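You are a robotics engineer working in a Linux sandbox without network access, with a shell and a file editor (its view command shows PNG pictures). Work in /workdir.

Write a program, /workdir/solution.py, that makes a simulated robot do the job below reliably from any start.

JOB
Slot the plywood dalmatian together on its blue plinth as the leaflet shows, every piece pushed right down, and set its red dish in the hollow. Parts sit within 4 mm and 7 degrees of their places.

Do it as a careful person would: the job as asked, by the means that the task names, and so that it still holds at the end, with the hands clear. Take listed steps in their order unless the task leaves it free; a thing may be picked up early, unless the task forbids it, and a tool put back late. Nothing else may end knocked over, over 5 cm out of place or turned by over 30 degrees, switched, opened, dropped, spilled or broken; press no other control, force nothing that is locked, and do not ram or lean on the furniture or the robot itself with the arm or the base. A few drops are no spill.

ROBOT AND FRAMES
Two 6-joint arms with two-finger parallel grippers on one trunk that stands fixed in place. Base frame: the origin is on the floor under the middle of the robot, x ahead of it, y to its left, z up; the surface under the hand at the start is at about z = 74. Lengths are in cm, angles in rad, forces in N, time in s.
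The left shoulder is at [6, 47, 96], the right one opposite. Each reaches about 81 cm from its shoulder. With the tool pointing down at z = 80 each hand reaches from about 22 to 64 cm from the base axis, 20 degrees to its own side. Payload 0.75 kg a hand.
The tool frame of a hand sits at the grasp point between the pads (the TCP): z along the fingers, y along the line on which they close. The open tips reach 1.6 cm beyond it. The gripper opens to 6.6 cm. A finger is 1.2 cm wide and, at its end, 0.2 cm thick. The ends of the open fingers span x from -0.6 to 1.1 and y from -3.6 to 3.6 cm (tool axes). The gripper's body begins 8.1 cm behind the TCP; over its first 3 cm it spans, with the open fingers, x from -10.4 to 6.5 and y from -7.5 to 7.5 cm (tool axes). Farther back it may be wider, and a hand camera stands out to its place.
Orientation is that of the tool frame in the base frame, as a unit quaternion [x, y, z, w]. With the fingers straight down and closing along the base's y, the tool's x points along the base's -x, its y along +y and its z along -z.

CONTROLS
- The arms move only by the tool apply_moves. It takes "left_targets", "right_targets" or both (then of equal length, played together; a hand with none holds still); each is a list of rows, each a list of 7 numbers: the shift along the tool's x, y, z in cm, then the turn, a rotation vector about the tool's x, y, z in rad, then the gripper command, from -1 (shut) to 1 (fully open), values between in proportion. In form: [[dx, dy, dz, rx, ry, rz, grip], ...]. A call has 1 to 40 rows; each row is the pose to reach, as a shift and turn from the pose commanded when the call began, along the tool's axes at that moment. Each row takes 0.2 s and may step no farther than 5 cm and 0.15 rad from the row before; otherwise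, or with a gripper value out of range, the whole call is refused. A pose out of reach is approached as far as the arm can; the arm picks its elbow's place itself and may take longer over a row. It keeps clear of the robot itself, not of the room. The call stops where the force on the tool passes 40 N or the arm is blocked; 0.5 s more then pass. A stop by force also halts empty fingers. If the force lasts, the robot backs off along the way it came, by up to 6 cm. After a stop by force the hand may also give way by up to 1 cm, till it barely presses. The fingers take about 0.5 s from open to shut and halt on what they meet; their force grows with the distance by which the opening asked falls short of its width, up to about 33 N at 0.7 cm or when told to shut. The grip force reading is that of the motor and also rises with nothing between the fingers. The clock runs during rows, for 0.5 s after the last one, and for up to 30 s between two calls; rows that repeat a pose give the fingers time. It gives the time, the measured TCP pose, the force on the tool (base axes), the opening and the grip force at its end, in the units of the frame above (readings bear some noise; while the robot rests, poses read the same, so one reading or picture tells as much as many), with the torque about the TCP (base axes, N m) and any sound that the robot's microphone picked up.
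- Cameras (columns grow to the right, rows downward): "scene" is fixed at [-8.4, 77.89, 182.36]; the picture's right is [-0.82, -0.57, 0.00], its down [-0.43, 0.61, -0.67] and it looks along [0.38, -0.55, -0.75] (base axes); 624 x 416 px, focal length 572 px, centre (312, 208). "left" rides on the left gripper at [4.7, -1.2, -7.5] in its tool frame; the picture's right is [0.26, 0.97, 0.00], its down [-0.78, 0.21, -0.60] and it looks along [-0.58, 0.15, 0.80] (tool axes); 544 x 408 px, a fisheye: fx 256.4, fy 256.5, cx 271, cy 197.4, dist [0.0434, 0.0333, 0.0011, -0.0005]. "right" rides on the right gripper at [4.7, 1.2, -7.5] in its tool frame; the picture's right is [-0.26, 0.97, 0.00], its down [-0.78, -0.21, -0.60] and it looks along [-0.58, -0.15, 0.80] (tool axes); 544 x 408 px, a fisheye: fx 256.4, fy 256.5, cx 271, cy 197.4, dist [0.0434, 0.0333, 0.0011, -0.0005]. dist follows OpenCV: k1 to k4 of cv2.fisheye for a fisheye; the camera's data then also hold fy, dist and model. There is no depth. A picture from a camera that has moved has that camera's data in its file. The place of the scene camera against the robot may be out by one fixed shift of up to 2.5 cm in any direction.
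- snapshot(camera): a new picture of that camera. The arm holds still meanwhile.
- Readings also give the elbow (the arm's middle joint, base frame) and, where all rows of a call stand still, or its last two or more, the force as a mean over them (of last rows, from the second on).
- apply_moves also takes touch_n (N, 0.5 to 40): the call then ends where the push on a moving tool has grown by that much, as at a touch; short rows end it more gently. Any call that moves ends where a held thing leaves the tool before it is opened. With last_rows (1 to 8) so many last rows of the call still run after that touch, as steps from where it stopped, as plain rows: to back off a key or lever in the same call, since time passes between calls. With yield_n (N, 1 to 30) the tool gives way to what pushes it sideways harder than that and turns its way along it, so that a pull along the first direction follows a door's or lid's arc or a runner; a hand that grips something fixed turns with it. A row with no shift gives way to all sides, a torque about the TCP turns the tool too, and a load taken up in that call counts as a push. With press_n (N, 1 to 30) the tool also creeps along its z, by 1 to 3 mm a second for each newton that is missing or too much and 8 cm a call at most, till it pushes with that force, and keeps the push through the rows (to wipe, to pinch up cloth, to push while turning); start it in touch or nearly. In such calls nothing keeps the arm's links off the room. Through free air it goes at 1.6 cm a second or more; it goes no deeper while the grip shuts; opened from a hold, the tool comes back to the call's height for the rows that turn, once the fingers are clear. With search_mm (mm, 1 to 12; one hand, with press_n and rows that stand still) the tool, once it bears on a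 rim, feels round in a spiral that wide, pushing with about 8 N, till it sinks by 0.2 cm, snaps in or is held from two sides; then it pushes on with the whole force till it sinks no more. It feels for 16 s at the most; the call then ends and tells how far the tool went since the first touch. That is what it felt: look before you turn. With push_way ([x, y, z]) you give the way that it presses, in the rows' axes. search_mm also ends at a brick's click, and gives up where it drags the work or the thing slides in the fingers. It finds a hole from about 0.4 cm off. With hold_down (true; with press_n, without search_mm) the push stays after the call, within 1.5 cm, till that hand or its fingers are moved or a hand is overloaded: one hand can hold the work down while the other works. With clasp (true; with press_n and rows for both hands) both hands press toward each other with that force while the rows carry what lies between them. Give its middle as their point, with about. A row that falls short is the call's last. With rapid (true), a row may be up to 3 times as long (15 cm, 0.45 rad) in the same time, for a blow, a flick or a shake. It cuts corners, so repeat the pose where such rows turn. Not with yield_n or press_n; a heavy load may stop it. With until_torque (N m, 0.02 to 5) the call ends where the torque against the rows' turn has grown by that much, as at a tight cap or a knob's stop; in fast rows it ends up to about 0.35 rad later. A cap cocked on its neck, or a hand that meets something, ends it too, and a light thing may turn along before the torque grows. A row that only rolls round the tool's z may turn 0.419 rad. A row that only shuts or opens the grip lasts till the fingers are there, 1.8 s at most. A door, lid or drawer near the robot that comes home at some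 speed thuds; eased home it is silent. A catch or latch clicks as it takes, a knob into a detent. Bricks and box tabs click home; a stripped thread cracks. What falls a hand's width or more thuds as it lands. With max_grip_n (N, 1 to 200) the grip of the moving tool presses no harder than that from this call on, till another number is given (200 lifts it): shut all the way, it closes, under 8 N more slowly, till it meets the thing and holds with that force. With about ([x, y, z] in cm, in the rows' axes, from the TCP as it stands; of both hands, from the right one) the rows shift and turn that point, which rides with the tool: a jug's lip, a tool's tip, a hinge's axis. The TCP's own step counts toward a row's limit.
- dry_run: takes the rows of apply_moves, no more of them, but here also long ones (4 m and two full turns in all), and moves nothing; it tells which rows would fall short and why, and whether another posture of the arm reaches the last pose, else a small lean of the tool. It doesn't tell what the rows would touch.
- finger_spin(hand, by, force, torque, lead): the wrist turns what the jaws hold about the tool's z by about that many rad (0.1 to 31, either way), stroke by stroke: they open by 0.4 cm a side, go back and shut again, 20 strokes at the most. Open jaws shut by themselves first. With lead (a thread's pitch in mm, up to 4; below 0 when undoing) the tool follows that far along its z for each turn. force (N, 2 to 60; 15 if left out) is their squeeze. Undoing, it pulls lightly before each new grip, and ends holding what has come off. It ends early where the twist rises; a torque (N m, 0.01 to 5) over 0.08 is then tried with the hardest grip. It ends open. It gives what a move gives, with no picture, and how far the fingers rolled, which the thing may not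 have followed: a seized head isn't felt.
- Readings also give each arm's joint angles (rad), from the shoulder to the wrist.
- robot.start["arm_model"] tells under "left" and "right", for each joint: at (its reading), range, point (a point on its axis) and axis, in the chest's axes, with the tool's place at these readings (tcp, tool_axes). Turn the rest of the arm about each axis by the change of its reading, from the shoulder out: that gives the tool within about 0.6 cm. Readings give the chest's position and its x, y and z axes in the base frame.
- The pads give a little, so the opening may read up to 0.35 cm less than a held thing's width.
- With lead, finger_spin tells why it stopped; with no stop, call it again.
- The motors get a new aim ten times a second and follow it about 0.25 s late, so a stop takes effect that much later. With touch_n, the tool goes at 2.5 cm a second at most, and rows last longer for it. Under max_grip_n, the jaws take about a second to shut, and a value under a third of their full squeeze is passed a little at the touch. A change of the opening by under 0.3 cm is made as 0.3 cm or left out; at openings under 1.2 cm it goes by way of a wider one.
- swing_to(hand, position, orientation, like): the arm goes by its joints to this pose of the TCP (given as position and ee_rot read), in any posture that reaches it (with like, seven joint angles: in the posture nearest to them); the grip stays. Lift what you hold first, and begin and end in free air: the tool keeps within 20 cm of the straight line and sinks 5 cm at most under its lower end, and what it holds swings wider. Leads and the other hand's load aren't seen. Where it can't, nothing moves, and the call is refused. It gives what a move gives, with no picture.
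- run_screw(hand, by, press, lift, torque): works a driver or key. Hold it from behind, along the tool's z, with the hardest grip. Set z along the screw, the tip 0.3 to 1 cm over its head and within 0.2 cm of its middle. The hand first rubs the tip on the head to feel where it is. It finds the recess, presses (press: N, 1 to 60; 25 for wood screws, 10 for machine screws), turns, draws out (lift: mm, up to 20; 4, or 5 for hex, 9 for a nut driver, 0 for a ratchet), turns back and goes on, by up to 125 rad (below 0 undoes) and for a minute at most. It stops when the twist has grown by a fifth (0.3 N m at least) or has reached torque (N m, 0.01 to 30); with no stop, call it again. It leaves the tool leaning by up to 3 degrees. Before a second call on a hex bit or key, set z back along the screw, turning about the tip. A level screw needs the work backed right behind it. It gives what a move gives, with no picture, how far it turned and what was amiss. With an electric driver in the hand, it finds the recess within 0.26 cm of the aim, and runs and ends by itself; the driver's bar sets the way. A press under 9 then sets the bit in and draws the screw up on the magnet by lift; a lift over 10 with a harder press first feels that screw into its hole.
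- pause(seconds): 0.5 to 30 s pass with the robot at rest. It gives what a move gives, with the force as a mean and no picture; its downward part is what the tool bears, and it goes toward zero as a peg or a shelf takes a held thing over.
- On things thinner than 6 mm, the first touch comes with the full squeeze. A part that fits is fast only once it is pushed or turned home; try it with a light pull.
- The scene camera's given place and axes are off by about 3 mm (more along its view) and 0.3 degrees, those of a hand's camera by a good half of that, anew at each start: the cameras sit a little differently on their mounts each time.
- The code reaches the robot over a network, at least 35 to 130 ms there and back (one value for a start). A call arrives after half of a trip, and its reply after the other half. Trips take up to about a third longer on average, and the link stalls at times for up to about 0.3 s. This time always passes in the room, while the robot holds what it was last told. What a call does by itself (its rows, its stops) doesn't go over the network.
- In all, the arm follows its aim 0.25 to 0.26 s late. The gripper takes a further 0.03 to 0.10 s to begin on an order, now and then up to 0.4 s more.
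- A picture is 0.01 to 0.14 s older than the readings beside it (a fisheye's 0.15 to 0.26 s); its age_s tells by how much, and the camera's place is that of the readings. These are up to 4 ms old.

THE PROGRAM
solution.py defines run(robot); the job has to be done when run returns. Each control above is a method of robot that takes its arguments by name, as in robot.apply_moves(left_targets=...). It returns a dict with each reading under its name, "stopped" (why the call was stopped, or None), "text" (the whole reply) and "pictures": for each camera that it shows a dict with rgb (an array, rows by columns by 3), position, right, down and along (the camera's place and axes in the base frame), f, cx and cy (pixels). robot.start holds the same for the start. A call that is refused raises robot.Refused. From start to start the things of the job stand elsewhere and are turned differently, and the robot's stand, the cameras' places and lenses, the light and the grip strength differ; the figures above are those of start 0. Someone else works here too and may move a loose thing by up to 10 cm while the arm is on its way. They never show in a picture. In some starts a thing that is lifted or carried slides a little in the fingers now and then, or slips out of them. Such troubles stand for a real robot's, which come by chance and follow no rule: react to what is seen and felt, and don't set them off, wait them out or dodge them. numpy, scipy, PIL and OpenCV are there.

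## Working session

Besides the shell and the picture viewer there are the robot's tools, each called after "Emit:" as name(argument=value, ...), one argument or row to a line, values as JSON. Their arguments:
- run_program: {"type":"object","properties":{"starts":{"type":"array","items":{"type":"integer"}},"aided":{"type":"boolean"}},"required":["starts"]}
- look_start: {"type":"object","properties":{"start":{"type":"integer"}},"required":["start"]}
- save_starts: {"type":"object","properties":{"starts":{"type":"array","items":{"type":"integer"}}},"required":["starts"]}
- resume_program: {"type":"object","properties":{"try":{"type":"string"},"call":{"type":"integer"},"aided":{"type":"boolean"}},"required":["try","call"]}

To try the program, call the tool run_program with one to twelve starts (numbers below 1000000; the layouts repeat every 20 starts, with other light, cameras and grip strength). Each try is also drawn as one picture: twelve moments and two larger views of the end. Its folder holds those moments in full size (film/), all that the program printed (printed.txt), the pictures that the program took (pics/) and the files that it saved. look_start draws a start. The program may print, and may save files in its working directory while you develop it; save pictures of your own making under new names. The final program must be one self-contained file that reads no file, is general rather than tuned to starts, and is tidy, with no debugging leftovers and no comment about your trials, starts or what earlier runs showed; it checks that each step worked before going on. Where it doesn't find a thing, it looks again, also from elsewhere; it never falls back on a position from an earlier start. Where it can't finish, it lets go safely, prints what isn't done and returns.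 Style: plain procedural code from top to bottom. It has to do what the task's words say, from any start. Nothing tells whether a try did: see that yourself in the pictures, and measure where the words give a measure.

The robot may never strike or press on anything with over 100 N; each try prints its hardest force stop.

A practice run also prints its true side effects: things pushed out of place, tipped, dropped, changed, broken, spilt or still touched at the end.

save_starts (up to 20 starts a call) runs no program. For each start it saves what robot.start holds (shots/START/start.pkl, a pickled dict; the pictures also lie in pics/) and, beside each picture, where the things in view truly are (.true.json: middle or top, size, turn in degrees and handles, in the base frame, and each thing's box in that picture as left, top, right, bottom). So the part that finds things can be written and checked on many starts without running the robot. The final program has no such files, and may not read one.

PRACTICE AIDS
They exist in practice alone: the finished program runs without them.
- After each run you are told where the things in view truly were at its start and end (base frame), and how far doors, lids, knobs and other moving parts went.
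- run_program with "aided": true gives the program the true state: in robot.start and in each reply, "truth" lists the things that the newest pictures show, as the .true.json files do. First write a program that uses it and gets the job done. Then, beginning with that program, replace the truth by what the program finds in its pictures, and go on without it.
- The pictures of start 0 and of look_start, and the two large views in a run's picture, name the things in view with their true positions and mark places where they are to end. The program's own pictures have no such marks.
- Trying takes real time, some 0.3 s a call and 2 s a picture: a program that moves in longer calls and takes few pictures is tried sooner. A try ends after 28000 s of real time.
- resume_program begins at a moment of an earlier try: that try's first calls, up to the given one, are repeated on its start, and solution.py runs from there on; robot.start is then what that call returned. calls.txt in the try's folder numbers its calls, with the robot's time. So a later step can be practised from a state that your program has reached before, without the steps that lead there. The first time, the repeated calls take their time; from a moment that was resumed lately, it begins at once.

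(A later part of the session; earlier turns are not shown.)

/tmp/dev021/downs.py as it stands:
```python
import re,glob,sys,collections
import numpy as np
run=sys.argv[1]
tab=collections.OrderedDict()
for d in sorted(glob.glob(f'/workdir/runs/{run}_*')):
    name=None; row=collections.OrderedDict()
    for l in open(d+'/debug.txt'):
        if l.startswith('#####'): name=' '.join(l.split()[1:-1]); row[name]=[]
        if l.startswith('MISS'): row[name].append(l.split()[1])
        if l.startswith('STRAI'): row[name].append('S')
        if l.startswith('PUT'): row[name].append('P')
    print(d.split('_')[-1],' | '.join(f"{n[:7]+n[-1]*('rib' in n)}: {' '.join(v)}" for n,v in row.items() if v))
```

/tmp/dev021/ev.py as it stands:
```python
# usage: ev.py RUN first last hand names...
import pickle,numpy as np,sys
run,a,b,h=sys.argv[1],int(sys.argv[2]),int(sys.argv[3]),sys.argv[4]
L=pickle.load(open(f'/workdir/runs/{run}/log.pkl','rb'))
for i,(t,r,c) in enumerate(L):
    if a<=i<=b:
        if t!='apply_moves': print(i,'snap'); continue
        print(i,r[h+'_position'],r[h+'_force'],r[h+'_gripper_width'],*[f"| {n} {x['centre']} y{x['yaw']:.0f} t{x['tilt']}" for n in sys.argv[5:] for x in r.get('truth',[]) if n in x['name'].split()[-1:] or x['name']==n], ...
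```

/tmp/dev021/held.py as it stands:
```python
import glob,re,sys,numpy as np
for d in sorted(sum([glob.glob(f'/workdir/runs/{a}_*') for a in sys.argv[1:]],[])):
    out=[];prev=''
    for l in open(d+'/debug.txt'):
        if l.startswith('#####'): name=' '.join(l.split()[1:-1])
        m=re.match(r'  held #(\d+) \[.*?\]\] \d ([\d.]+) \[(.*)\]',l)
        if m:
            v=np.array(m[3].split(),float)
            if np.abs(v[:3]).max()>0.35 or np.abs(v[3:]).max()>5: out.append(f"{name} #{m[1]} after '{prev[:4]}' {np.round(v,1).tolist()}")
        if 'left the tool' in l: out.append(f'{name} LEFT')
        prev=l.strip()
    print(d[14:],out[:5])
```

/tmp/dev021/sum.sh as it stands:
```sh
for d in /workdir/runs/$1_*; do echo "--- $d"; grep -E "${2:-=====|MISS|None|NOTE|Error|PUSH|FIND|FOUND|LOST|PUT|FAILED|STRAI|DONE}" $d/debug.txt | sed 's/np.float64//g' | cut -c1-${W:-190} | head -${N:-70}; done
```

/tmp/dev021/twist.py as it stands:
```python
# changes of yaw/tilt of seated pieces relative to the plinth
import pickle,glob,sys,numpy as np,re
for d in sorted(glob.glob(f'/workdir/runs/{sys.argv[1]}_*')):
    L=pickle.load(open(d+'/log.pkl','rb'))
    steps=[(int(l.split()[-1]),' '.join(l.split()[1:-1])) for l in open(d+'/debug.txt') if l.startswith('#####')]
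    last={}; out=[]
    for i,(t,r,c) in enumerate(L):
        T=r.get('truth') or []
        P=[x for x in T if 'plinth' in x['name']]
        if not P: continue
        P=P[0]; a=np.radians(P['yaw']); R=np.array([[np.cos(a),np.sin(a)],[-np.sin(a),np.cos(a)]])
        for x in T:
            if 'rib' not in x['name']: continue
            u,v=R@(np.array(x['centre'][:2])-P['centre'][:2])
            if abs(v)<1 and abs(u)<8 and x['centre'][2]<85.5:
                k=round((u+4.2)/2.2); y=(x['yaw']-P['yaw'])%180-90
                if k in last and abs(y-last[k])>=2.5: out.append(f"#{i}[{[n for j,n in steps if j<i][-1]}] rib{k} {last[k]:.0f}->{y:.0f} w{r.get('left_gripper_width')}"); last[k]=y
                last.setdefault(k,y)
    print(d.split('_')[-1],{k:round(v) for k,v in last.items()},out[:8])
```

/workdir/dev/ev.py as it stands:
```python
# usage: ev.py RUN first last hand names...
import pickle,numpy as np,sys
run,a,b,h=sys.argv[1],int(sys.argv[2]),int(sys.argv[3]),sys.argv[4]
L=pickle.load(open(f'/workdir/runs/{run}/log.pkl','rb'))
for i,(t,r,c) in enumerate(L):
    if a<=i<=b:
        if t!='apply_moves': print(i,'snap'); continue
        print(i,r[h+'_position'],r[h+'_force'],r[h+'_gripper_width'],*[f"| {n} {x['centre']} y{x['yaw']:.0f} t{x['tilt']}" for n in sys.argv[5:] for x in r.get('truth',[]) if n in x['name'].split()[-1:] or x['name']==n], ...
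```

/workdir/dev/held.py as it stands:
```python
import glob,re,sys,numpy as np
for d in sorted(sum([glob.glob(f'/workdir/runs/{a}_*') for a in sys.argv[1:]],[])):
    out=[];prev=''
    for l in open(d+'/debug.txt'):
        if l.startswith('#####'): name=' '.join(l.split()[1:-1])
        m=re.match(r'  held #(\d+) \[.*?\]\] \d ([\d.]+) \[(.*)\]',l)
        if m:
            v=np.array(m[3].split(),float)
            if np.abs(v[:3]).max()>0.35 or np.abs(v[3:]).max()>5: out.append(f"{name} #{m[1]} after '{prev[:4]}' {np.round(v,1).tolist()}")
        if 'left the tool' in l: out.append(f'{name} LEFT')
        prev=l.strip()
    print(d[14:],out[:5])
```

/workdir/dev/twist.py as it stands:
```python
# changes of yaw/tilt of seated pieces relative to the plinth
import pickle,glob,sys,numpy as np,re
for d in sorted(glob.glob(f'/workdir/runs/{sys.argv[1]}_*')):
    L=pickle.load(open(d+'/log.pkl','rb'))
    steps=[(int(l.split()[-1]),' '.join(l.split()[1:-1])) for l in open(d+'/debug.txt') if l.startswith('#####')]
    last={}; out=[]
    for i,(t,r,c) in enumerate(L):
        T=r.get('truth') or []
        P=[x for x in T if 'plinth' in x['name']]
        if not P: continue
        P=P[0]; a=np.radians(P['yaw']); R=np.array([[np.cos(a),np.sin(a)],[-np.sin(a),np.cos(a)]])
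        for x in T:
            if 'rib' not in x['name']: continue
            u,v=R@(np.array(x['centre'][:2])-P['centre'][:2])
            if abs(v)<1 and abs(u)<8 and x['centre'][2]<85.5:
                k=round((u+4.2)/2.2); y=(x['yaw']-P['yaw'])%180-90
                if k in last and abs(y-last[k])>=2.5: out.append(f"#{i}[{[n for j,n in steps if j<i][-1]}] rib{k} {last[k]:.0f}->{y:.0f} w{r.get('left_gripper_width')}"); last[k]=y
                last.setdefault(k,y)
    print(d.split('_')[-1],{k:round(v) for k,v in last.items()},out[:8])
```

```bash
cd /workdir && sed -n 25,42p runs/023_start9/debug.txt | cut -c1-200; python3 dev/ev.py 023_start9 62 69 left plinth; sed -n 415,445p runs/023_start9/debug.txt | cut -c1-200; python3 dev/ev.py 023_start9 494 504 right head collar plinth
```

```text
   shove [-0.04 -0.09  0.1 ] [-2.44 -2.31] [5.8, -0.2, -3.0]
   shove [0.1  0.02 0.06] [-2.2 -2.3] [4.2, 0.7, -2.3]
   shove [ 0.   -0.01  0.07] [-2.19 -2.33] [4.7, 0.2, -2.5]
   shove [-0.01 -0.03  0.13] [-2.21 -2.43] [5.3, 0.0, -2.8]
   shove [ 0.07 -0.14  0.17] [-1.98 -2.97] [5.7, -1.0, -4.0]
   shove [ 0.   -0.04  0.13] [-1.95 -3.13] [5.2, -0.4, -2.8]
   shove [-0.07 -0.05  0.08] [-2.08 -3.27] [4.5, -0.6, -3.5]
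   shove [0.13 0.02 0.1 ] [-1.79 -3.24] [4.4, -0.4, -4.4]
PUSH 59 left ((-10, 6.5, 90), np.float64(10.5)) [0] [ 40.52  10.91 301.91] [ 3.4  -9.72 38.59] [ 4.01 -9.34 39.28] [1.94]
   shove [-0.    0.01  0.01] [-0.01  0.04] [-3.7, 5.0, 2.2]
   shove [-0.53 -0.55 -0.29] [-0.99 -1.42] [4.9, 4.0, 5.4]
   shove [-0.95 -0.91 -0.58] [-2.77 -3.83] [4.4, 13.2, 18.6]
NOTE 66 stopped in row 4 (left hand): the force on the tool passed its limit at 40 N (the readings are from after the stop); the commanded pose is now the measured one ['stopped in row 4 (left hand): 
PUSH 69 left ((-13.3, 6.5, 90), np.float64(4.5)) [8] [ 34.43   2.54 341.07] [ 0.75 -4.42 19.19] [ 0.3  -0.96  4.37] [1.84]
   shove [-0.1  -0.17  0.02] [-0.15 -0.49] [-4.0, 8.4, 4.2]
   shove [-0.62 -0.39 -0.09] [-1.3  -1.47] [4.7, 1.9, 1.0]
   shove [-0.02 -0.08 -0.15] [-1.31 -1.72] [3.8, 1.9, -0.6]
   shove [-0.03 -0.09 -0.17] [-1.33 -2.  ] [3.9, 1.7, -1.7]
62 [25.52, 15.03, 76.61] [-3.1, 3.5, 1.8] 0.0 | plinth [34.6, 2.9, 75.4] y-19 t0 
63 [25.0, 14.03, 76.52] [-3.7, 5.0, 2.2] 0.0 | plinth [34.6, 2.9, 75.4] y-19 t0 
64 [24.89, 13.65, 76.8] [4.9, 4.0, 5.4] 0.0 | plinth [34.6, 2.7, 75.4] y-18 t0 
65 [24.72, 13.05, 77.07] [4.4, 13.2, 18.6] 0.0 | plinth [34.6, 2.4, 75.4] y-17 t0 
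66 [24.3, 12.35, 77.05] [1.1, -0.2, -0.2] 0.0 | plinth [34.6, 1.7, 75.4] y-14 t0 STOP
67 [24.38, 13.63, 79.79] [3.6, -5.0, -3.7] 0.0 | plinth [34.6, 1.7, 75.4] y-14 t0 
68 [24.39, 13.65, 88.48] [-0.3, 0.8, -2.8] 0.0 | plinth [34.6, 1.7, 75.4] y-14 t0 
69 snap
settled 2.95 [[-0.03  0.06  3.2 ]] 485
down 2.33 [[-0.02 -0.    2.26]] [0.6, 1.9, 1.9]
down 1.70 [[-0.    0.05  1.89]] [1.0, 1.2, 2.5]
  held #487 [112/121] 1 0.92 [-0.   -0.    0.   -0.06  0.02 -0.04]
  dog #487 [430/458] [[ 0.07  0.01 -0.  ]] [[0.04 0.03 1.84]] [0.9]
settled 1.70 [[-0.03  0.02  1.84]] 488
down 0.85 [[-0.09  0.1   1.01]] [0.8, 1.4, 2.9]
down 0.00 [[-0.08  0.11  0.02]] [-0.2, 1.9, 2.6]
press [[ 0.09  0.11 -0.05]] [0.0, -0.3, 6.6]
  held #491 [114/123] 1 0.91 [ 0.    0.    0.01 -0.04 -0.05 -0.01]
  dog #491 [360/416] [[ 0.11  0.05 -0.02]] [[ 0.15  0.09 -0.03]] [0.78]
relaxed [[ 0.09 -0.04  0.02]] [-1.8, -6.0, -0.3]
placed #495 [815/864] 0.93 [ 0.02  0.03 -0.06  0.14  0.34 -0.82]
##### bone 495
===== bone (25, 21.8, array([2.29, 3.24, 0.  ])) 971.20 496
rack #497 [85/93] 0.88 False
at grip [-0.27  0.06 -0.31  0.14 -0.58 -0.27]
NOTE 500 stopped in row 1 (right hand): the force on the tool passed its limit at 40 N (the readings are from after the stop); the commanded pose is now the measured one ['stopped in row 1 (right hand
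opening 0.38
  held #502 [17/22] 1 0.77 [-0.    0.    0.01 -0.02  0.01 -0.03]
  held #504 [7/21] 8 0.50 None
   refit head 0.68 1 0.69 [ 0.03 -0.01 -0.04  0.33  0.15  0.15]
   refit head 0.68 3 0.73 [ 0.07 -0.03 -0.09  0.55  0.09  0.53]
  dog #504 [1320/1482] [[0.04 0.05 0.04]] [[ 0.11 -0.31  2.83]] [0.68]
  held #506 [14/23] 8 0.59 [ 0.01 -0.01  0.01 -0.02  0.01  0.06]
   refit head 0.64 1 0.69 [ 0.01 -0.01 -0.02 -0.02  0.32 -0.25]
   refit head 0.64 3 0.69 [ 0.02 -0.02 -0.03 -0.01  0.4  -0.31]
  dog #506 [1264/1431] [[0.06 0.05 0.05]] [[0.12 0.05 1.49]] [0.64]
settled 1.50 [[0.06 0.   1.49]] 507
down 0.95 [[0.04 0.06 1.2 ]] [0.4, 0.7, 2.8]
  held #508 [16/24] 8 0.68 [ 0.01 -0.01  0.   -0.02  0.02  0.02]
494 [25.1, -0.92, 98.41] [-1.1, -0.3, -3.5] 1.94 | head [23.3, -1.0, 92.5] y-3 t0 | collar [25.2, -1.1, 89.1] y-93 t0 | plinth [33.9, -1.7, 75.4] y-3 t0 
495 snap
496 [34.78, -16.64, 80.13] [1.6, 0.2, 2.5] 2.44 | head [23.3, -1.0, 92.5] y-3 t0 | collar [25.2, -1.1, 89.1] y-93 t0 | plinth [33.9, -1.7, 75.4] y-3 t0 
497 snap
498 [34.52, -16.63, 78.2] [0.4, -1.6, 7.2] 2.46 | head [23.3, -1.0, 92.5] y-3 t0 | collar [25.2, -1.1, 89.1] y-93 t0 | plinth [33.9, -1.7, 75.4] y-3 t0 
499 [34.59, -16.63, 78.18] [-3.8, -4.1, 15.8] 2.49 | head [23.3, -1.0, 92.5] y-3 t0 | collar [25.2, -1.1, 89.1] y-93 t0 | plinth [33.9, -1.7, 75.4] y-3 t0 
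500 [34.59, -16.55, 78.2] [-0.9, -0.1, 1.2] 0.38 | head [23.3, -1.0, 92.5] y-3 t0 | collar [25.2, -1.1, 89.1] y-93 t0 | plinth [33.9, -1.7, 75.4] y-3 t0 STOP
501 [34.54, -16.77, 80.5] [0.0, -0.7, -4.3] 0.38 | head [23.3, -1.0, 92.5] y-3 t0 | collar [25.2, -1.1, 89.1] y-93 t0 | plinth [33.9, -1.7, 75.4] y-3 t0 
502 snap
503 [20.87, -2.69, 97.86] [0.2, 1.1, 3.3] 0.38 | head [23.3, -1.0, 92.5] y-3 t0 | collar [25.2, -1.1, 89.1] y-93 t0 | plinth [33.9, -1.7, 75.4] y-3 t0 
504 snap
```

```bash
cd /workdir && python3 dev/downs.py 023; python3 dev/twist.py 023 | tail -15; python3 dev/held.py 023 | tail; N=30 W=200 sh dev/sum.sh 023 "MISS|NOT HOME|BESIDE|CANNOT|TIGHT|FELT|STRAIGHTEN|PUT BACK|LOST|FAILED|FIND|NO GRASP" | grep -v "AMISS bone"
```

```text
start0 large rb: 3.10 | small rb: 1.87 2.12 1.85 2.16 | head: S | bone: P
start1 backbon: 1.49 0.90 1.16 0.94 1.94 | rump: 1.63 | head: 1.15
start10 
start12 hind le: 0.92
start2 backbon: 1.92 1.92
start3 dish: 0.89 | front l: 1.05
start4 hind le: 1.36 1.21 | backbon: 1.89 2.07 1.92 1.97 | small rb: 1.79 | rump: 1.75 | ears: S
start5 backbon: 3.34 1.53 1.97 | large rc: 2.89 | small rb: 0.92 0.93 2.02 2.01 0.92 1.93 0.86 2.18 2.20 1.87 0.70 2.07 0.82 0.83 0.86 0.76 2.68 0.79 0.72 0.74 0.83 0.70 0.72
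start6 
start7 large ra: S | large rc: 0.71 | tail: 2.00
start8 backbon: 0.73
start9 front l: 1.31 1.35 1.22 0.76 0.72
start0 {0: -1, 1: 0, 2: 0, 3: 0, 4: 0} []
start1 {0: 0, 1: 0, 2: -1, 3: 0, 4: -1} ['#451[rump] rib0 0->-3 w0.29', '#451[rump] rib3 0->-3 w0.29', '#451[rump] rib1 0->-3 w0.29', '#454[rump] rib0 -3->0 w0.28', '#454[rump] rib3 -3->0 w0.28', '#454[rump] rib1 -3->0 w0.28']
start10 {0: -1, 1: 0, 2: 0, 3: 0, 4: 0} []
start12 {} []
start2 {0: 0, 1: 1, 2: 0, 3: 3, 4: 0} ['#380[small rib b] rib1 1->-2 w1.3', '#380[small rib b] rib2 0->-3 w1.3', '#455[tail] rib2 -3->0 w0.0', '#475[tail] rib1 -2->1 w0.0', '#477[tail] rib3 0->3 w0.0']
start3 {0: 1, 1: -2, 2: 1, 3: 0, 4: 0} ['#377[rump] rib1 1->-2 w0.29']
start4 {0: 0, 1: 0, 2: 0, 3: 0, 4: 0} ['#469[rump] rib3 0->-3 w0.29', '#469[rump] rib1 0->-3 w0.29', '#469[rump] rib2 0->-3 w0.29', '#469[rump] rib4 0->-3 w0.29', '#471[rump] rib1 -3->0 w0.28', '#475[rump] rib3 -3->0 w0.28', '#509[tail] rib4 -3->0 w2.38', '#576[ears] rib2 -3->0 w0.31']
start5 {0: 1, 1: 1, 2: 0, 3: 0, 4: -1} ['#460[small rib b] rib0 1->-2 w0.31', '#460[small rib b] rib1 1->-2 w0.31', '#490[small rib b] rib0 -2->1 w0.31', '#490[small rib b] rib1 -2->1 w0.31', '#548[small rib b] rib4 1->4 w1.3', '#549[small rib b] rib4 4->-1 w1.32']
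start6 {0: 0, 1: 0, 2: 0, 3: -3, 4: 0} ['#369[small rib a] rib3 0->3 w1.28', '#464[rump] rib3 3->0 w2.0', '#491[tail] rib3 0->-3 w2.4']
start7 {0: 1, 1: 1, 2: -4, 3: 1, 4: 0} ['#314[large rib c] rib2 1->-4 w1.3']
start8 {0: -1, 1: 0, 2: 0, 3: 0, 4: -1} []
start9 {0: 0, 1: 0, 2: 0, 3: 2, 4: 0} ['#392[small rib b] rib3 0->-3 w1.28', '#415[collar] rib0 0->-3 w2.38', '#415[collar] rib2 0->-3 w2.38', '#420[collar] rib3 -3->2 w2.38', '#420[collar] rib2 -3->0 w2.38', '#421[collar] rib0 -3->0 w2.38']
023_start10 []
023_start12 []
023_start2 []
023_start3 []
023_start4 []
023_start5 []
023_start6 []
023_start7 []
023_start8 []
023_start9 []
--- /workdir/runs/023_start0
MISS 3.10
MISS 1.87
MISS 2.12
MISS 1.85
MISS 2.16
PUT BACK bone
  AMISS head #541 0.64 [ 0.1   0.31 -0.15 -2.51  2.28 -2.5 ]
  AMISS head #544 0.74 [ 0.07  0.1  -0.25 -5.73 -2.67 -0.66]
  AMISS head #546 0.87 [ 0.05  0.05 -0.19 -4.62 -2.56 -0.39]
  AMISS ears #548 0.98 [-0.54  0.    0.05 -0.27 -0.78  5.32]
  AMISS head #548 0.92 [ 0.02  0.06 -0.15 -6.18  0.13 -0.17]
STRAIGHTEN head [ 0.02  0.06 -0.15 -6.18  0.13 -0.17] False
--- /workdir/runs/023_start1
MISS 1.49
MISS 0.90
MISS 1.16
MISS 0.94
MISS 1.94
MISS 1.63
MISS 1.15
--- /workdir/runs/023_start10
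FELT 0.38 [-0.08 -0.22 -0.23]
--- /workdir/runs/023_start12
MISS 0.92
FAILED backbone right rack False
--- /workdir/runs/023_start2
FIND plinth [ 41.03  -1.25 300.15]
MISS 1.92
MISS 1.92
--- /workdir/runs/023_start3
FIND plinth [32.17 -0.36 36.07]
NOT HOME 0.89
MISS 0.89
FELT 0.40 [-0.22 -0.08  0.11]
MISS 1.05
--- /workdir/runs/023_start4
MISS 1.36
MISS 1.21
MISS 1.89
MISS 2.07
MISS 1.92
MISS 1.97
MISS 1.79
MISS 1.75
STRAIGHTEN ears [-0.03  0.25  0.09 -0.15  1.48  0.55] False
--- /workdir/runs/023_start5
FIND plinth [35.52 -4.32 26.44]
FIND plinth [36.12 -4.01 27.72]
FIND plinth [35.75 -4.26 26.73]
FIND plinth [37.04 -3.58 29.37]
FELT 0.46 [-0.6  -0.51 -0.33]
MISS 3.34
MISS 1.53
MISS 1.97
MISS 2.89
MISS 0.92
MISS 0.93
MISS 2.02
MISS 2.01
MISS 0.92
MISS 1.93
MISS 0.86
MISS 2.18
MISS 2.20
MISS 1.87
MISS 0.70
MISS 2.07
MISS 0.82
MISS 0.83
MISS 0.86
MISS 0.76
MISS 2.68
MISS 0.79
MISS 0.72
MISS 0.74
MISS 0.83
--- /workdir/runs/023_start6
FIND plinth [ 35.75  -5.01 184.95]
BESIDE
--- /workdir/runs/023_start7
STRAIGHTEN large rib a [-0.04  0.25  0.07  0.11 -1.72 -0.22] False
MISS 0.71
MISS 2.00
--- /workdir/runs/023_start8
MISS 0.73
--- /workdir/runs/023_start9
FELT 0.50 [-0.11 -0.05 -0.08]
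MISS 1.31
MISS 1.35
MISS 1.22
BESIDE
NOT HOME 0.76
MISS 0.76
MISS 0.72
```

```bash
cd /workdir && awk '/##### small rib b/,/##### collar/' runs/023_start5/debug.txt | cut -c1-150 | head -120
```

```text
##### small rib b 365
===== small rib b (25, 17.1, array([1.39, 4.29, 0.  ])) 759.20 366
rack #367 [314/356] 0.91 False
at grip [-0.04 -0.02 -0.03 -0.13 -0.03  0.05]
opening 0.31
  held #371 [26/31] 1 0.82 [ 0.02 -0.01  0.03  0.01 -0.07  0.1 ]
  held #373 [29/35] 1 0.84 [ 0.05 -0.04 -0.01  0.01 -0.06  0.37]
  dog #373 [1259/1326] [[ 0.04 -0.01 -0.02]] [[-0.    0.23  5.66]] [0.94]
  held #375 [30/32] 1 0.92 [ 0.01 -0.01 -0.    0.02 -0.06  0.09]
  dog #375 [1296/1367] [[ 0.03 -0.   -0.01]] [[-0.03 -0.02  4.13]] [0.95]
settled 4.15 [[-0.06 -0.02  4.13]] 376
down 3.53 [[-0.03  0.01  3.58]] [0.9, -1.0, 2.6]
down 2.92 [[-0.04  0.02  2.9 ]] [1.9, -2.2, 2.4]
down 2.30 [[-0.    0.02  2.41]] [0.2, -1.8, 2.9]
  held #379 [28/30] 1 0.94 [-0.   -0.    0.   -0.01 -0.02  0.03]
  dog #379 [1263/1344] [[ 0.04 -0.01 -0.01]] [[-0.   -0.02  2.42]] [0.93]
settled 2.30 [[-0.04 -0.02  2.42]] 380
down 1.53 [[-0.06  0.02  1.6 ]] [1.0, -1.9, 2.1]
down 0.77 [[-0.04 -0.01  0.88]] [0.6, -1.1, 4.4]
down 0.00 [[ 0.02 -0.28  0.92]] [-0.2, 1.7, 10.0]
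MISS 0.92
  held #384 [28/30] 1 0.92 [-0.01  0.    0.    0.01 -0.02 -0.05]
  dog #384 [1222/1280] [[-0.03  0.   -0.02]] [[-0.09  0.1   1.7 ]] [0.94]
settled 2.35 [[-0.05  0.06  2.08]] 386
down 1.57 [[-0.    0.02  1.69]] [1.3, -1.3, 2.6]
down 0.78 [[ 0.01 -0.05  0.94]] [-0.1, -1.0, 2.6]
down 0.00 [[ 0.06 -0.33  0.93]] [0.1, -0.6, 8.8]
MISS 0.93
  held #390 [31/34] 1 0.91 [-0.   -0.   -0.    0.01 -0.01  0.02]
  dog #390 [1236/1315] [[ 0.11  0.01 -0.01]] [[0.06 0.16 2.05]] [0.95]
settled 2.35 [[0.01 0.03 2.29]] 394
down 1.57 [[ 0.12 -0.04  1.96]] [0.7, -1.9, 3.8]
  held #396 [32/36] 1 0.87 [ 0.01 -0.    0.    0.03 -0.04  0.03]
down 1.06 [[ 0.27 -0.34  2.02]] [1.6, -0.5, 9.3]
MISS 2.02
  held #398 [28/29] 1 0.98 [-0.   -0.   -0.    0.04 -0.01 -0.02]
  dog #398 [1231/1304] [[ 0.01  0.02 -0.01]] [[0.18 0.04 1.98]] [0.95]
settled 2.37 [[0.03 0.05 2.2 ]] 400
down 1.58 [[ 0.09 -0.1   1.96]] [1.7, -1.4, 3.1]
  held #402 [31/33] 1 0.93 [-0.    0.   -0.    0.04 -0.02 -0.04]
down 1.06 [[ 0.11 -0.36  2.01]] [0.7, -1.4, 9.1]
MISS 2.01
  held #404 [31/33] 1 0.92 [ 0.   -0.   -0.    0.01 -0.03  0.05]
  dog #404 [1272/1339] [[ 0.01  0.05 -0.01]] [[0.13 0.09 2.31]] [0.95]
settled 2.36 [[-0.03 -0.04  2.47]] 407
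down 1.57 [[-0.08 -0.03  1.64]] [0.5, -1.1, 2.7]
down 0.79 [[-0.02 -0.    0.95]] [1.0, -1.8, 2.0]
down 0.00 [[ 0.16 -0.31  0.92]] [0.2, -0.7, 8.7]
MISS 0.92
  held #411 [28/30] 1 0.92 [ 0.01 -0.01 -0.01 -0.01 -0.03  0.11]
  dog #411 [1263/1321] [[-0.04 -0.01 -0.01]] [[-0.12  0.11  2.01]] [0.95]
settled 2.35 [[0.01 0.06 2.47]] 413
down 1.57 [[ 0.09 -0.15  1.88]] [0.7, -3.0, 5.5]
  held #415 [30/34] 1 0.88 [ 0.01 -0.01 -0.   -0.01 -0.03  0.06]
down 0.98 [[ 0.12 -0.36  1.93]] [-0.3, -0.5, 8.2]
MISS 1.93
  held #417 [27/30] 1 0.88 [ 0.   -0.01 -0.   -0.02 -0.01  0.03]
  dog #417 [1219/1290] [[ 0.03 -0.03 -0.01]] [[-0.    0.    1.85]] [0.95]
settled 2.35 [[0.   0.07 2.06]] 420
down 1.57 [[-0.02 -0.07  1.88]] [0.6, -0.3, 1.3]
  held #422 [30/32] 1 0.93 [ 0.01 -0.01  0.   -0.   -0.03  0.04]
down 0.98 [[-0.03 -0.06  1.3 ]] [0.3, -0.2, 2.5]
down 0.78 [[-0.03 -0.03  1.05]] [0.1, -0.9, 1.9]
  held #425 [27/31] 1 0.85 [-0.   -0.   -0.    0.02 -0.02 -0.07]
down 0.15 [[-0.05 -0.24  0.89]] [0.2, -1.1, 4.9]
down 0.00 [[ 0.14 -0.35  0.86]] [0.3, -2.4, 8.4]
MISS 0.86
  held #428 [28/29] 1 0.96 [ 0.02 -0.02 -0.   -0.03 -0.02  0.16]
  dog #428 [1249/1316] [[ 0.06 -0.   -0.01]] [[0.   0.15 2.03]] [0.95]
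settled 2.35 [[ 0.09 -0.03  2.49]] 431
down 1.57 [[ 0.26 -0.32  2.18]] [2.4, -1.5, 8.5]
MISS 2.18
  held #433 [29/31] 1 0.94 [ 0.03 -0.02 -0.    0.01 -0.02  0.19]
  dog #433 [1250/1322] [[-0.   -0.01 -0.01]] [[0.16 0.07 2.08]] [0.93]
settled 2.53 [[ 0.11 -0.03  2.58]] 436
down 1.69 [[ 0.17 -0.1   2.12]] [1.2, -1.4, 4.6]
  held #438 [35/40] 1 0.86 [ 0.01 -0.01  0.   -0.   -0.03  0.1 ]
down 1.22 [[ 0.15 -0.32  2.2 ]] [1.5, -0.5, 9.8]
MISS 2.20
  held #440 [36/39] 1 0.92 [ 0.   -0.01  0.   -0.02  0.03  0.02]
  dog #440 [1266/1348] [[ 0.01 -0.03  0.01]] [[0.22 0.02 2.41]] [0.93]
settled 2.55 [[-0.07  0.04  2.41]] 443
down 1.70 [[-0.01 -0.08  2.04]] [0.4, -0.3, 1.7]
  held #445 [29/31] 1 0.91 [ 0.01 -0.01 -0.   -0.04 -0.01  0.09]
down 1.14 [[-0.08 -0.21  1.86]] [-0.8, -1.4, 5.4]
down 0.85 [[ 0.02 -0.36  1.87]] [2.1, -2.2, 10.7]
MISS 1.87
  held #448 [31/32] 1 0.94 [-0.01 -0.    0.    0.01 -0.   -0.03]
  dog #448 [1247/1330] [[ 0.03 -0.05  0.01]] [[-0.18  0.    2.2 ]] [0.94]
settled 2.35 [[-0.09  0.06  2.24]] 450
down 1.57 [[ 0.03 -0.14  2.01]] [0.3, -1.1, 2.4]
  held #452 [30/32] 1 0.93 [ 0.03 -0.02  0.   -0.05  0.01  0.23]
down 1.11 [[ 0.05 -0.05  1.59]] [0.9, -1.2, 0.8]
down 0.78 [[ 0.1  -0.05  1.2 ]] [-0.1, -0.9, 1.8]
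  held #455 [32/34] 1 0.92 [-0.02  0.01 -0.    0.03 -0.02 -0.13]
down 0.30 [[ 0.02 -0.29  0.95]] [0.0, -0.4, 2.3]
down 0.00 [[ 0.04 -0.13  0.7 ]] [0.3, -0.3, 6.3]
MISS 0.70
  held #458 [33/34] 1 0.96 [-0.    0.    0.   -0.02 -0.01  0.  ]
  dog #458 [1281/1339] [[-0.03  0.02  0.  ]] [[0.15 0.07 2.32]] [0.95]
settled 2.35 [[-0.    0.    2.61]] 460
down 1.57 [[ 0.07 -0.16  2.23]] [1.0, 0.5, 4.2]
  held #462 [28/30] 1 0.91 [-0.01  0.    0.01 -0.05 -0.    0.  ]
down 1.33 [[ 0.08 -0.21  2.07]] [0.8, 0.6, 6.0]
MISS 2.07
  held #467 [35/38] 1 0.91 [-0.01  0.    0.   -0.07  0.04  0.  ]
  dog #467 [1090/1174] [[-0.04 -0.   -0.  ]] [[-0.22 -0.19  6.48]] [0.92]
  held #469 [30/37] 1 0.81 [ 0.02 -0.02 -0.   -0.05  0.02  0.21]
  dog #469 [1245/1317] [[-0.04 -0.01 -0.  ]] [[-0.07 -0.05  4.19]] [0.95]
settled 4.15 [[-0.03 -0.04  4.19]] 470
down 3.53 [[ 0.04 -0.11  3.59]] [1.2, -0.9, 2.3]
down 2.92 [[0.06 0.05 2.92]] [-1.0, -0.3, 1.4]
down 2.30 [[ 0.09 -0.03  2.33]] [-0.4, -1.0, 1.8]
  held #473 [30/33] 1 0.90 [-0.01  0.    0.   -0.01 -0.03 -0.03]
  dog #473 [1258/1336] [[0.08 0.   0.01]] [[ 0.03 -0.06  2.34]] [0.95]
settled 2.30 [[-0.04 -0.06  2.34]] 474
down 1.53 [[0.02 0.06 1.48]] [-0.4, 0.2, 2.1]
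down 0.77 [[ 0.11 -0.01  0.8 ]] [-0.9, -0.7, 3.4]
down 0.00 [[ 0.11 -0.27  0.82]] [-2.1, 1.8, 8.4]
MISS 0.82
```

```bash
cd /workdir && awk '/##### head/,/DONE/' runs/023_start0/debug.txt | cut -c1-170 | head -120
```

```text
##### head 442
===== head (25, 17.3, array([2.39, 5.39, 0.  ])) 894.40 443
rack #444 [277/314] 0.86 False
at grip [-0.09 -0.09  0.11 -0.11 -0.31 -0.26]
opening 0.35
  held #448 [65/72] 1 0.88 [-0.05  0.01  0.02  0.07 -0.11 -0.23]
  held #450 [47/49] 1 0.94 [ 0.   -0.02  0.01 -0.12  0.07 -0.17]
  dog #450 [252/293] [[-0.02  0.04  0.  ]] [[-0.32 -0.25  5.01]] [0.94]
  held #452 [56/62] 1 0.89 [ 0.01 -0.02  0.02 -0.1   0.08 -0.1 ]
  dog #452 [344/392] [[-0.04  0.04 -0.  ]] [[-0.04 -0.02  2.76]] [0.94]
settled 2.95 [[ 0.   -0.06  2.76]] 453
down 2.33 [[-0.03  0.1   2.32]] [-2.1, -2.6, 0.6]
down 1.70 [[0.05 0.1  1.86]] [1.1, 2.1, 1.1]
  held #455 [58/66] 1 0.87 [ 0.01 -0.01  0.01 -0.08  0.03  0.1 ]
  dog #455 [371/442] [[-0.05  0.07 -0.01]] [[-0.    0.11  1.81]] [0.91]
settled 1.70 [[0.05 0.04 1.81]] 456
down 0.85 [[0.03 0.02 1.18]] [0.0, -0.5, 2.1]
  held #458 [68/69] 1 0.97 [ 0.01 -0.01  0.    0.02  0.08  0.16]
down 0.28 [[0.03 0.01 0.54]] [0.6, 1.1, 2.2]
down 0.00 [[-0.01  0.03  0.3 ]] [0.0, 1.1, 2.6]
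  held #461 [47/49] 1 0.96 [-0.01 -0.   -0.01  0.11  0.04  0.1 ]
down -0.60 [[-0.24 -0.   -0.1 ]] [2.1, 2.3, 5.7]
press [[-0.37 -0.13 -0.14]] [2.8, 4.4, 9.7]
  held #463 [49/55] 1 0.88 [-0.02  0.   -0.01  0.09  0.04  0.01]
  dog #463 [413/475] [[-0.2   0.02 -0.03]] [[-0.22  0.06  0.  ]] [0.89]
relaxed [[ 0.   -0.04  0.41]] [-5.0, -6.1, -0.9]
placed #468 [333/357] 0.97 [ 0.06  0.11  0.04 -0.4  -0.32  0.47]
##### bone 468
===== bone (30, 22.1, array([2.44, 3.2 , 0.  ])) 938.50 469
rack #470 [126/135] 0.85 False
at grip [-0.14 -0.07 -0.07 -0.4  -0.15 -0.86]
opening 0.32
  held #476 [27/34] 8 0.73 [ 0.25 -1.    0.07 -0.07  0.03 -1.7 ]
PUT BACK bone
  held #478 [17/54] 8 0.50 None
  dog #478 [104/104] [] [[ 0.05 -0.09  3.29]] []
  held #480 [23/34] 8 0.65 [-0.07  0.05 -0.04  0.1  -0.08 -0.5 ]
  dog #480 [80/81] [] [[-0.01 -0.21  1.38]] []
settled 1.55 [[0.03 0.1  1.68]] 482
down 0.77 [[ 0.02 -0.05  0.78]] [0.9, 0.6, 2.9]
down 0.00 [[-0.04 -0.05  0.02]] [-0.1, -2.3, 4.4]
press [[ 0.04 -0.01 -0.2 ]] [-0.3, -4.7, 8.3]
  held #485 [9/10] 1 0.81 [-0.01  0.    0.01 -0.01 -0.   -0.02]
  dog #485 [51/51] [] [[ 0.04 -0.02 -0.21]] []
relaxed [[ 0.09 -0.03 -0.23]] [-0.3, -0.4, -4.1]
===== bone (30, 22.1, array([2.44, 3.2 , 0.  ])) 972.80 489
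rack #489 [131/136] 0.92 False
at grip [-0.01 -0.1  -0.12 -0.19  0.34  0.21]
opening 0.32
  held #493 [9/14] 8 0.63 [ 0.06  0.02 -0.05  0.03  0.01  0.29]
  held #495 [12/14] 1 0.83 [-0.02  0.02 -0.01 -0.02  0.02 -0.09]
  dog #495 [907/992] [[-0.01  0.03  0.01]] [[-0.25  0.17  2.84]] [0.92]
  held #497 [15/16] 1 0.96 [-0.01  0.    0.01 -0.01 -0.01 -0.01]
  dog #497 [945/1018] [[-0.01  0.03  0.02]] [[-0.1   0.06  1.23]] [0.97]
settled 1.50 [[-0.14  0.09  1.54]] 502
down 0.95 [[0.01 0.05 0.56]] [6.7, 3.3, 0.8]
  held #503 [15/16] 1 0.98 [ 0.   -0.    0.01 -0.02  0.01  0.03]
  dog #503 [985/1062] [[0.01 0.04 0.03]] [[-0.01  0.1   0.57]] [0.98]
drop [[0.05 0.   0.92]] 506
placed #508 [973/1052] 0.94 [ 0.01  0.03  0.03 -0.69 -0.31 -0.16]
##### ears 508
===== ears (50, 16.5, array([2.47, 3.11, 0.  ])) 1006.50 509
rack #511 [207/212] 0.95 False
at grip [-0.04  0.01 -0.02  0.05  0.06  0.26]
opening 0.32
  held #516 [28/32] 1 0.87 [-0.01  0.01 -0.    0.01  0.01 -0.02]
  held #519 [21/36] 8 0.59 [ 0.02 -0.03 -0.    0.01 -0.05  0.09]
  dog #519 [246/279] [[0.05 0.02 0.02]] [[-0.13 -0.3   4.08]] [0.93]
  held #521 [23/33] 8 0.69 [ 0.02 -0.04 -0.01 -0.01 -0.04  0.12]
  dog #521 [222/273] [[0.07 0.02 0.01]] [[ 0.08 -0.12  2.76]] [0.91]
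settled 3.08 [[-0.02  0.07  3.32]] 523
down 2.48 [[-0.03  0.09  3.04]] [7.4, -5.4, 0.8]
  held #525 [30/37] 1 0.81 [ 0.03 -0.04 -0.01  0.01 -0.09  0.17]
down 2.14 [[0.09 0.13 2.63]] [5.4, -4.2, 1.9]
down 1.88 [[0.12 0.11 2.  ]] [0.8, -1.0, 1.3]
  held #527 [33/38] 1 0.85 [ 0.01 -0.01 -0.    0.01 -0.06  0.07]
  dog #527 [233/278] [[0.06 0.05 0.01]] [[0.21 0.07 1.96]] [0.91]
settled 1.88 [[ 0.03 -0.02  1.85]] 529
down 1.25 [[-0.02 -0.02  1.24]] [-2.8, 1.8, 1.4]
down 0.63 [[-0.12  0.    0.74]] [1.6, -0.5, 1.4]
down 0.00 [[-0.1   0.17  0.14]] [7.5, -5.8, 4.8]
press [[-0.13  0.18  0.15]] [2.5, -1.8, 5.2]
  held #533 [33/37] 1 0.88 [ 0.01 -0.02 -0.   -0.02 -0.05  0.11]
  dog #533 [297/401] [[-0.01  0.08  0.  ]] [[-0.04  0.11  0.21]] [0.85]
relaxed [[ 0.07 -0.05  0.31]] [-6.8, 6.2, 0.4]
placed #537 [260/354] 0.83 [-0.05  0.06 -0.04 -0.49  0.04  0.47]
##### review 537
review #539 [449/502] {'hind legs': (0.8, 0.1), 'front legs': (0.0, 0.0), 'rump': (0.9, 0.1), 'large rib a': (0.0, 0.1), 'small rib a': (0.87, 0.2), 'large rib b': (0.0, 
   refit head 0.21 1 0.64 [ 0.08  0.31 -0.07 -1.77  1.71 -2.41]
  AMISS head #541 0.64 [ 0.1   0.31 -0.15 -2.51  2.28 -2.5 ]
review #541 [986/1178] {'hind legs': (0.93, 0.1), 'front legs': (0.87, 0.1), 'rump': (0.84, 0.1), 'large rib a': (0.89, 0.1), 'small rib a': (0.93, 0.2), 'large rib b': (
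   refit head 0.26 1 0.45 [-0.   -0.24 -0.06 -1.18  1.01  0.15]
   refit head 0.26 3 0.74 [ 0.02 -0.21 -0.09 -3.21 -4.99  1.66]
  AMISS head #544 0.74 [ 0.07  0.1  -0.25 -5.73 -2.67 -0.66]
review #544 [881/1010] {'hind legs': (0.96, 0.1), 'front legs': (0.91, 0.0), 'rump': (0.95, 0.1), 'large rib a': (0.99, 0.1), 'small rib a': (0.95, 0.1), 'large rib b': (
  AMISS head #546 0.87 [ 0.05  0.05 -0.19 -4.62 -2.56 -0.39]
review #546 [969/1085] {'hind legs': (0.0, 0.1), 'front legs': (0.89, 0.0), 'rump': (0.0, 0.1), 'large rib a': (0.95, 0.1), 'small rib a': (0.96, 0.1), 'large rib b': (0.
##### head 546
   refit ears 0.20 1 0.40 [-0.04  0.01  0.   -0.02 -3.3   0.86]
   refit ears 0.20 3 0.98 [-0.51 -0.06  0.04 -0.25 -0.48  5.15]
  AMISS ears #548 0.98 [-0.54  0.    0.05 -0.27 -0.78  5.32]
  AMISS head #548 0.92 [ 0.02  0.06 -0.15 -6.18  0.13 -0.17]
placed #548 [428/573] 0.92 [ 0.02  0.06 -0.15 -6.18  0.13 -0.17]
STRAIGHTEN head [ 0.02  0.06 -0.15 -6.18  0.13 -0.17] False
at grip [ 0.13  0.09  0.12 -0.16  0.08  0.35]
press [[-0.4   0.11 -0.07]] [-4.3, -5.1, 2.8]
relaxed [[-0.17  0.07 -0.03]] [2.5, 3.0, 0.7]
   refit ears 0.19 1 0.52 [ 0.09 -0.12  0.05 -0.29  3.75 -0.17]
   refit ears 0.19 3 1.00 [ 0.39 -0.13  0.04 -0.41  0.66 -4.57]
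placed #561 [402/525] 0.96 [-0.02 -0.01 -0.08 -0.32 -0.01  0.29]
DONE [] 1121.50
```

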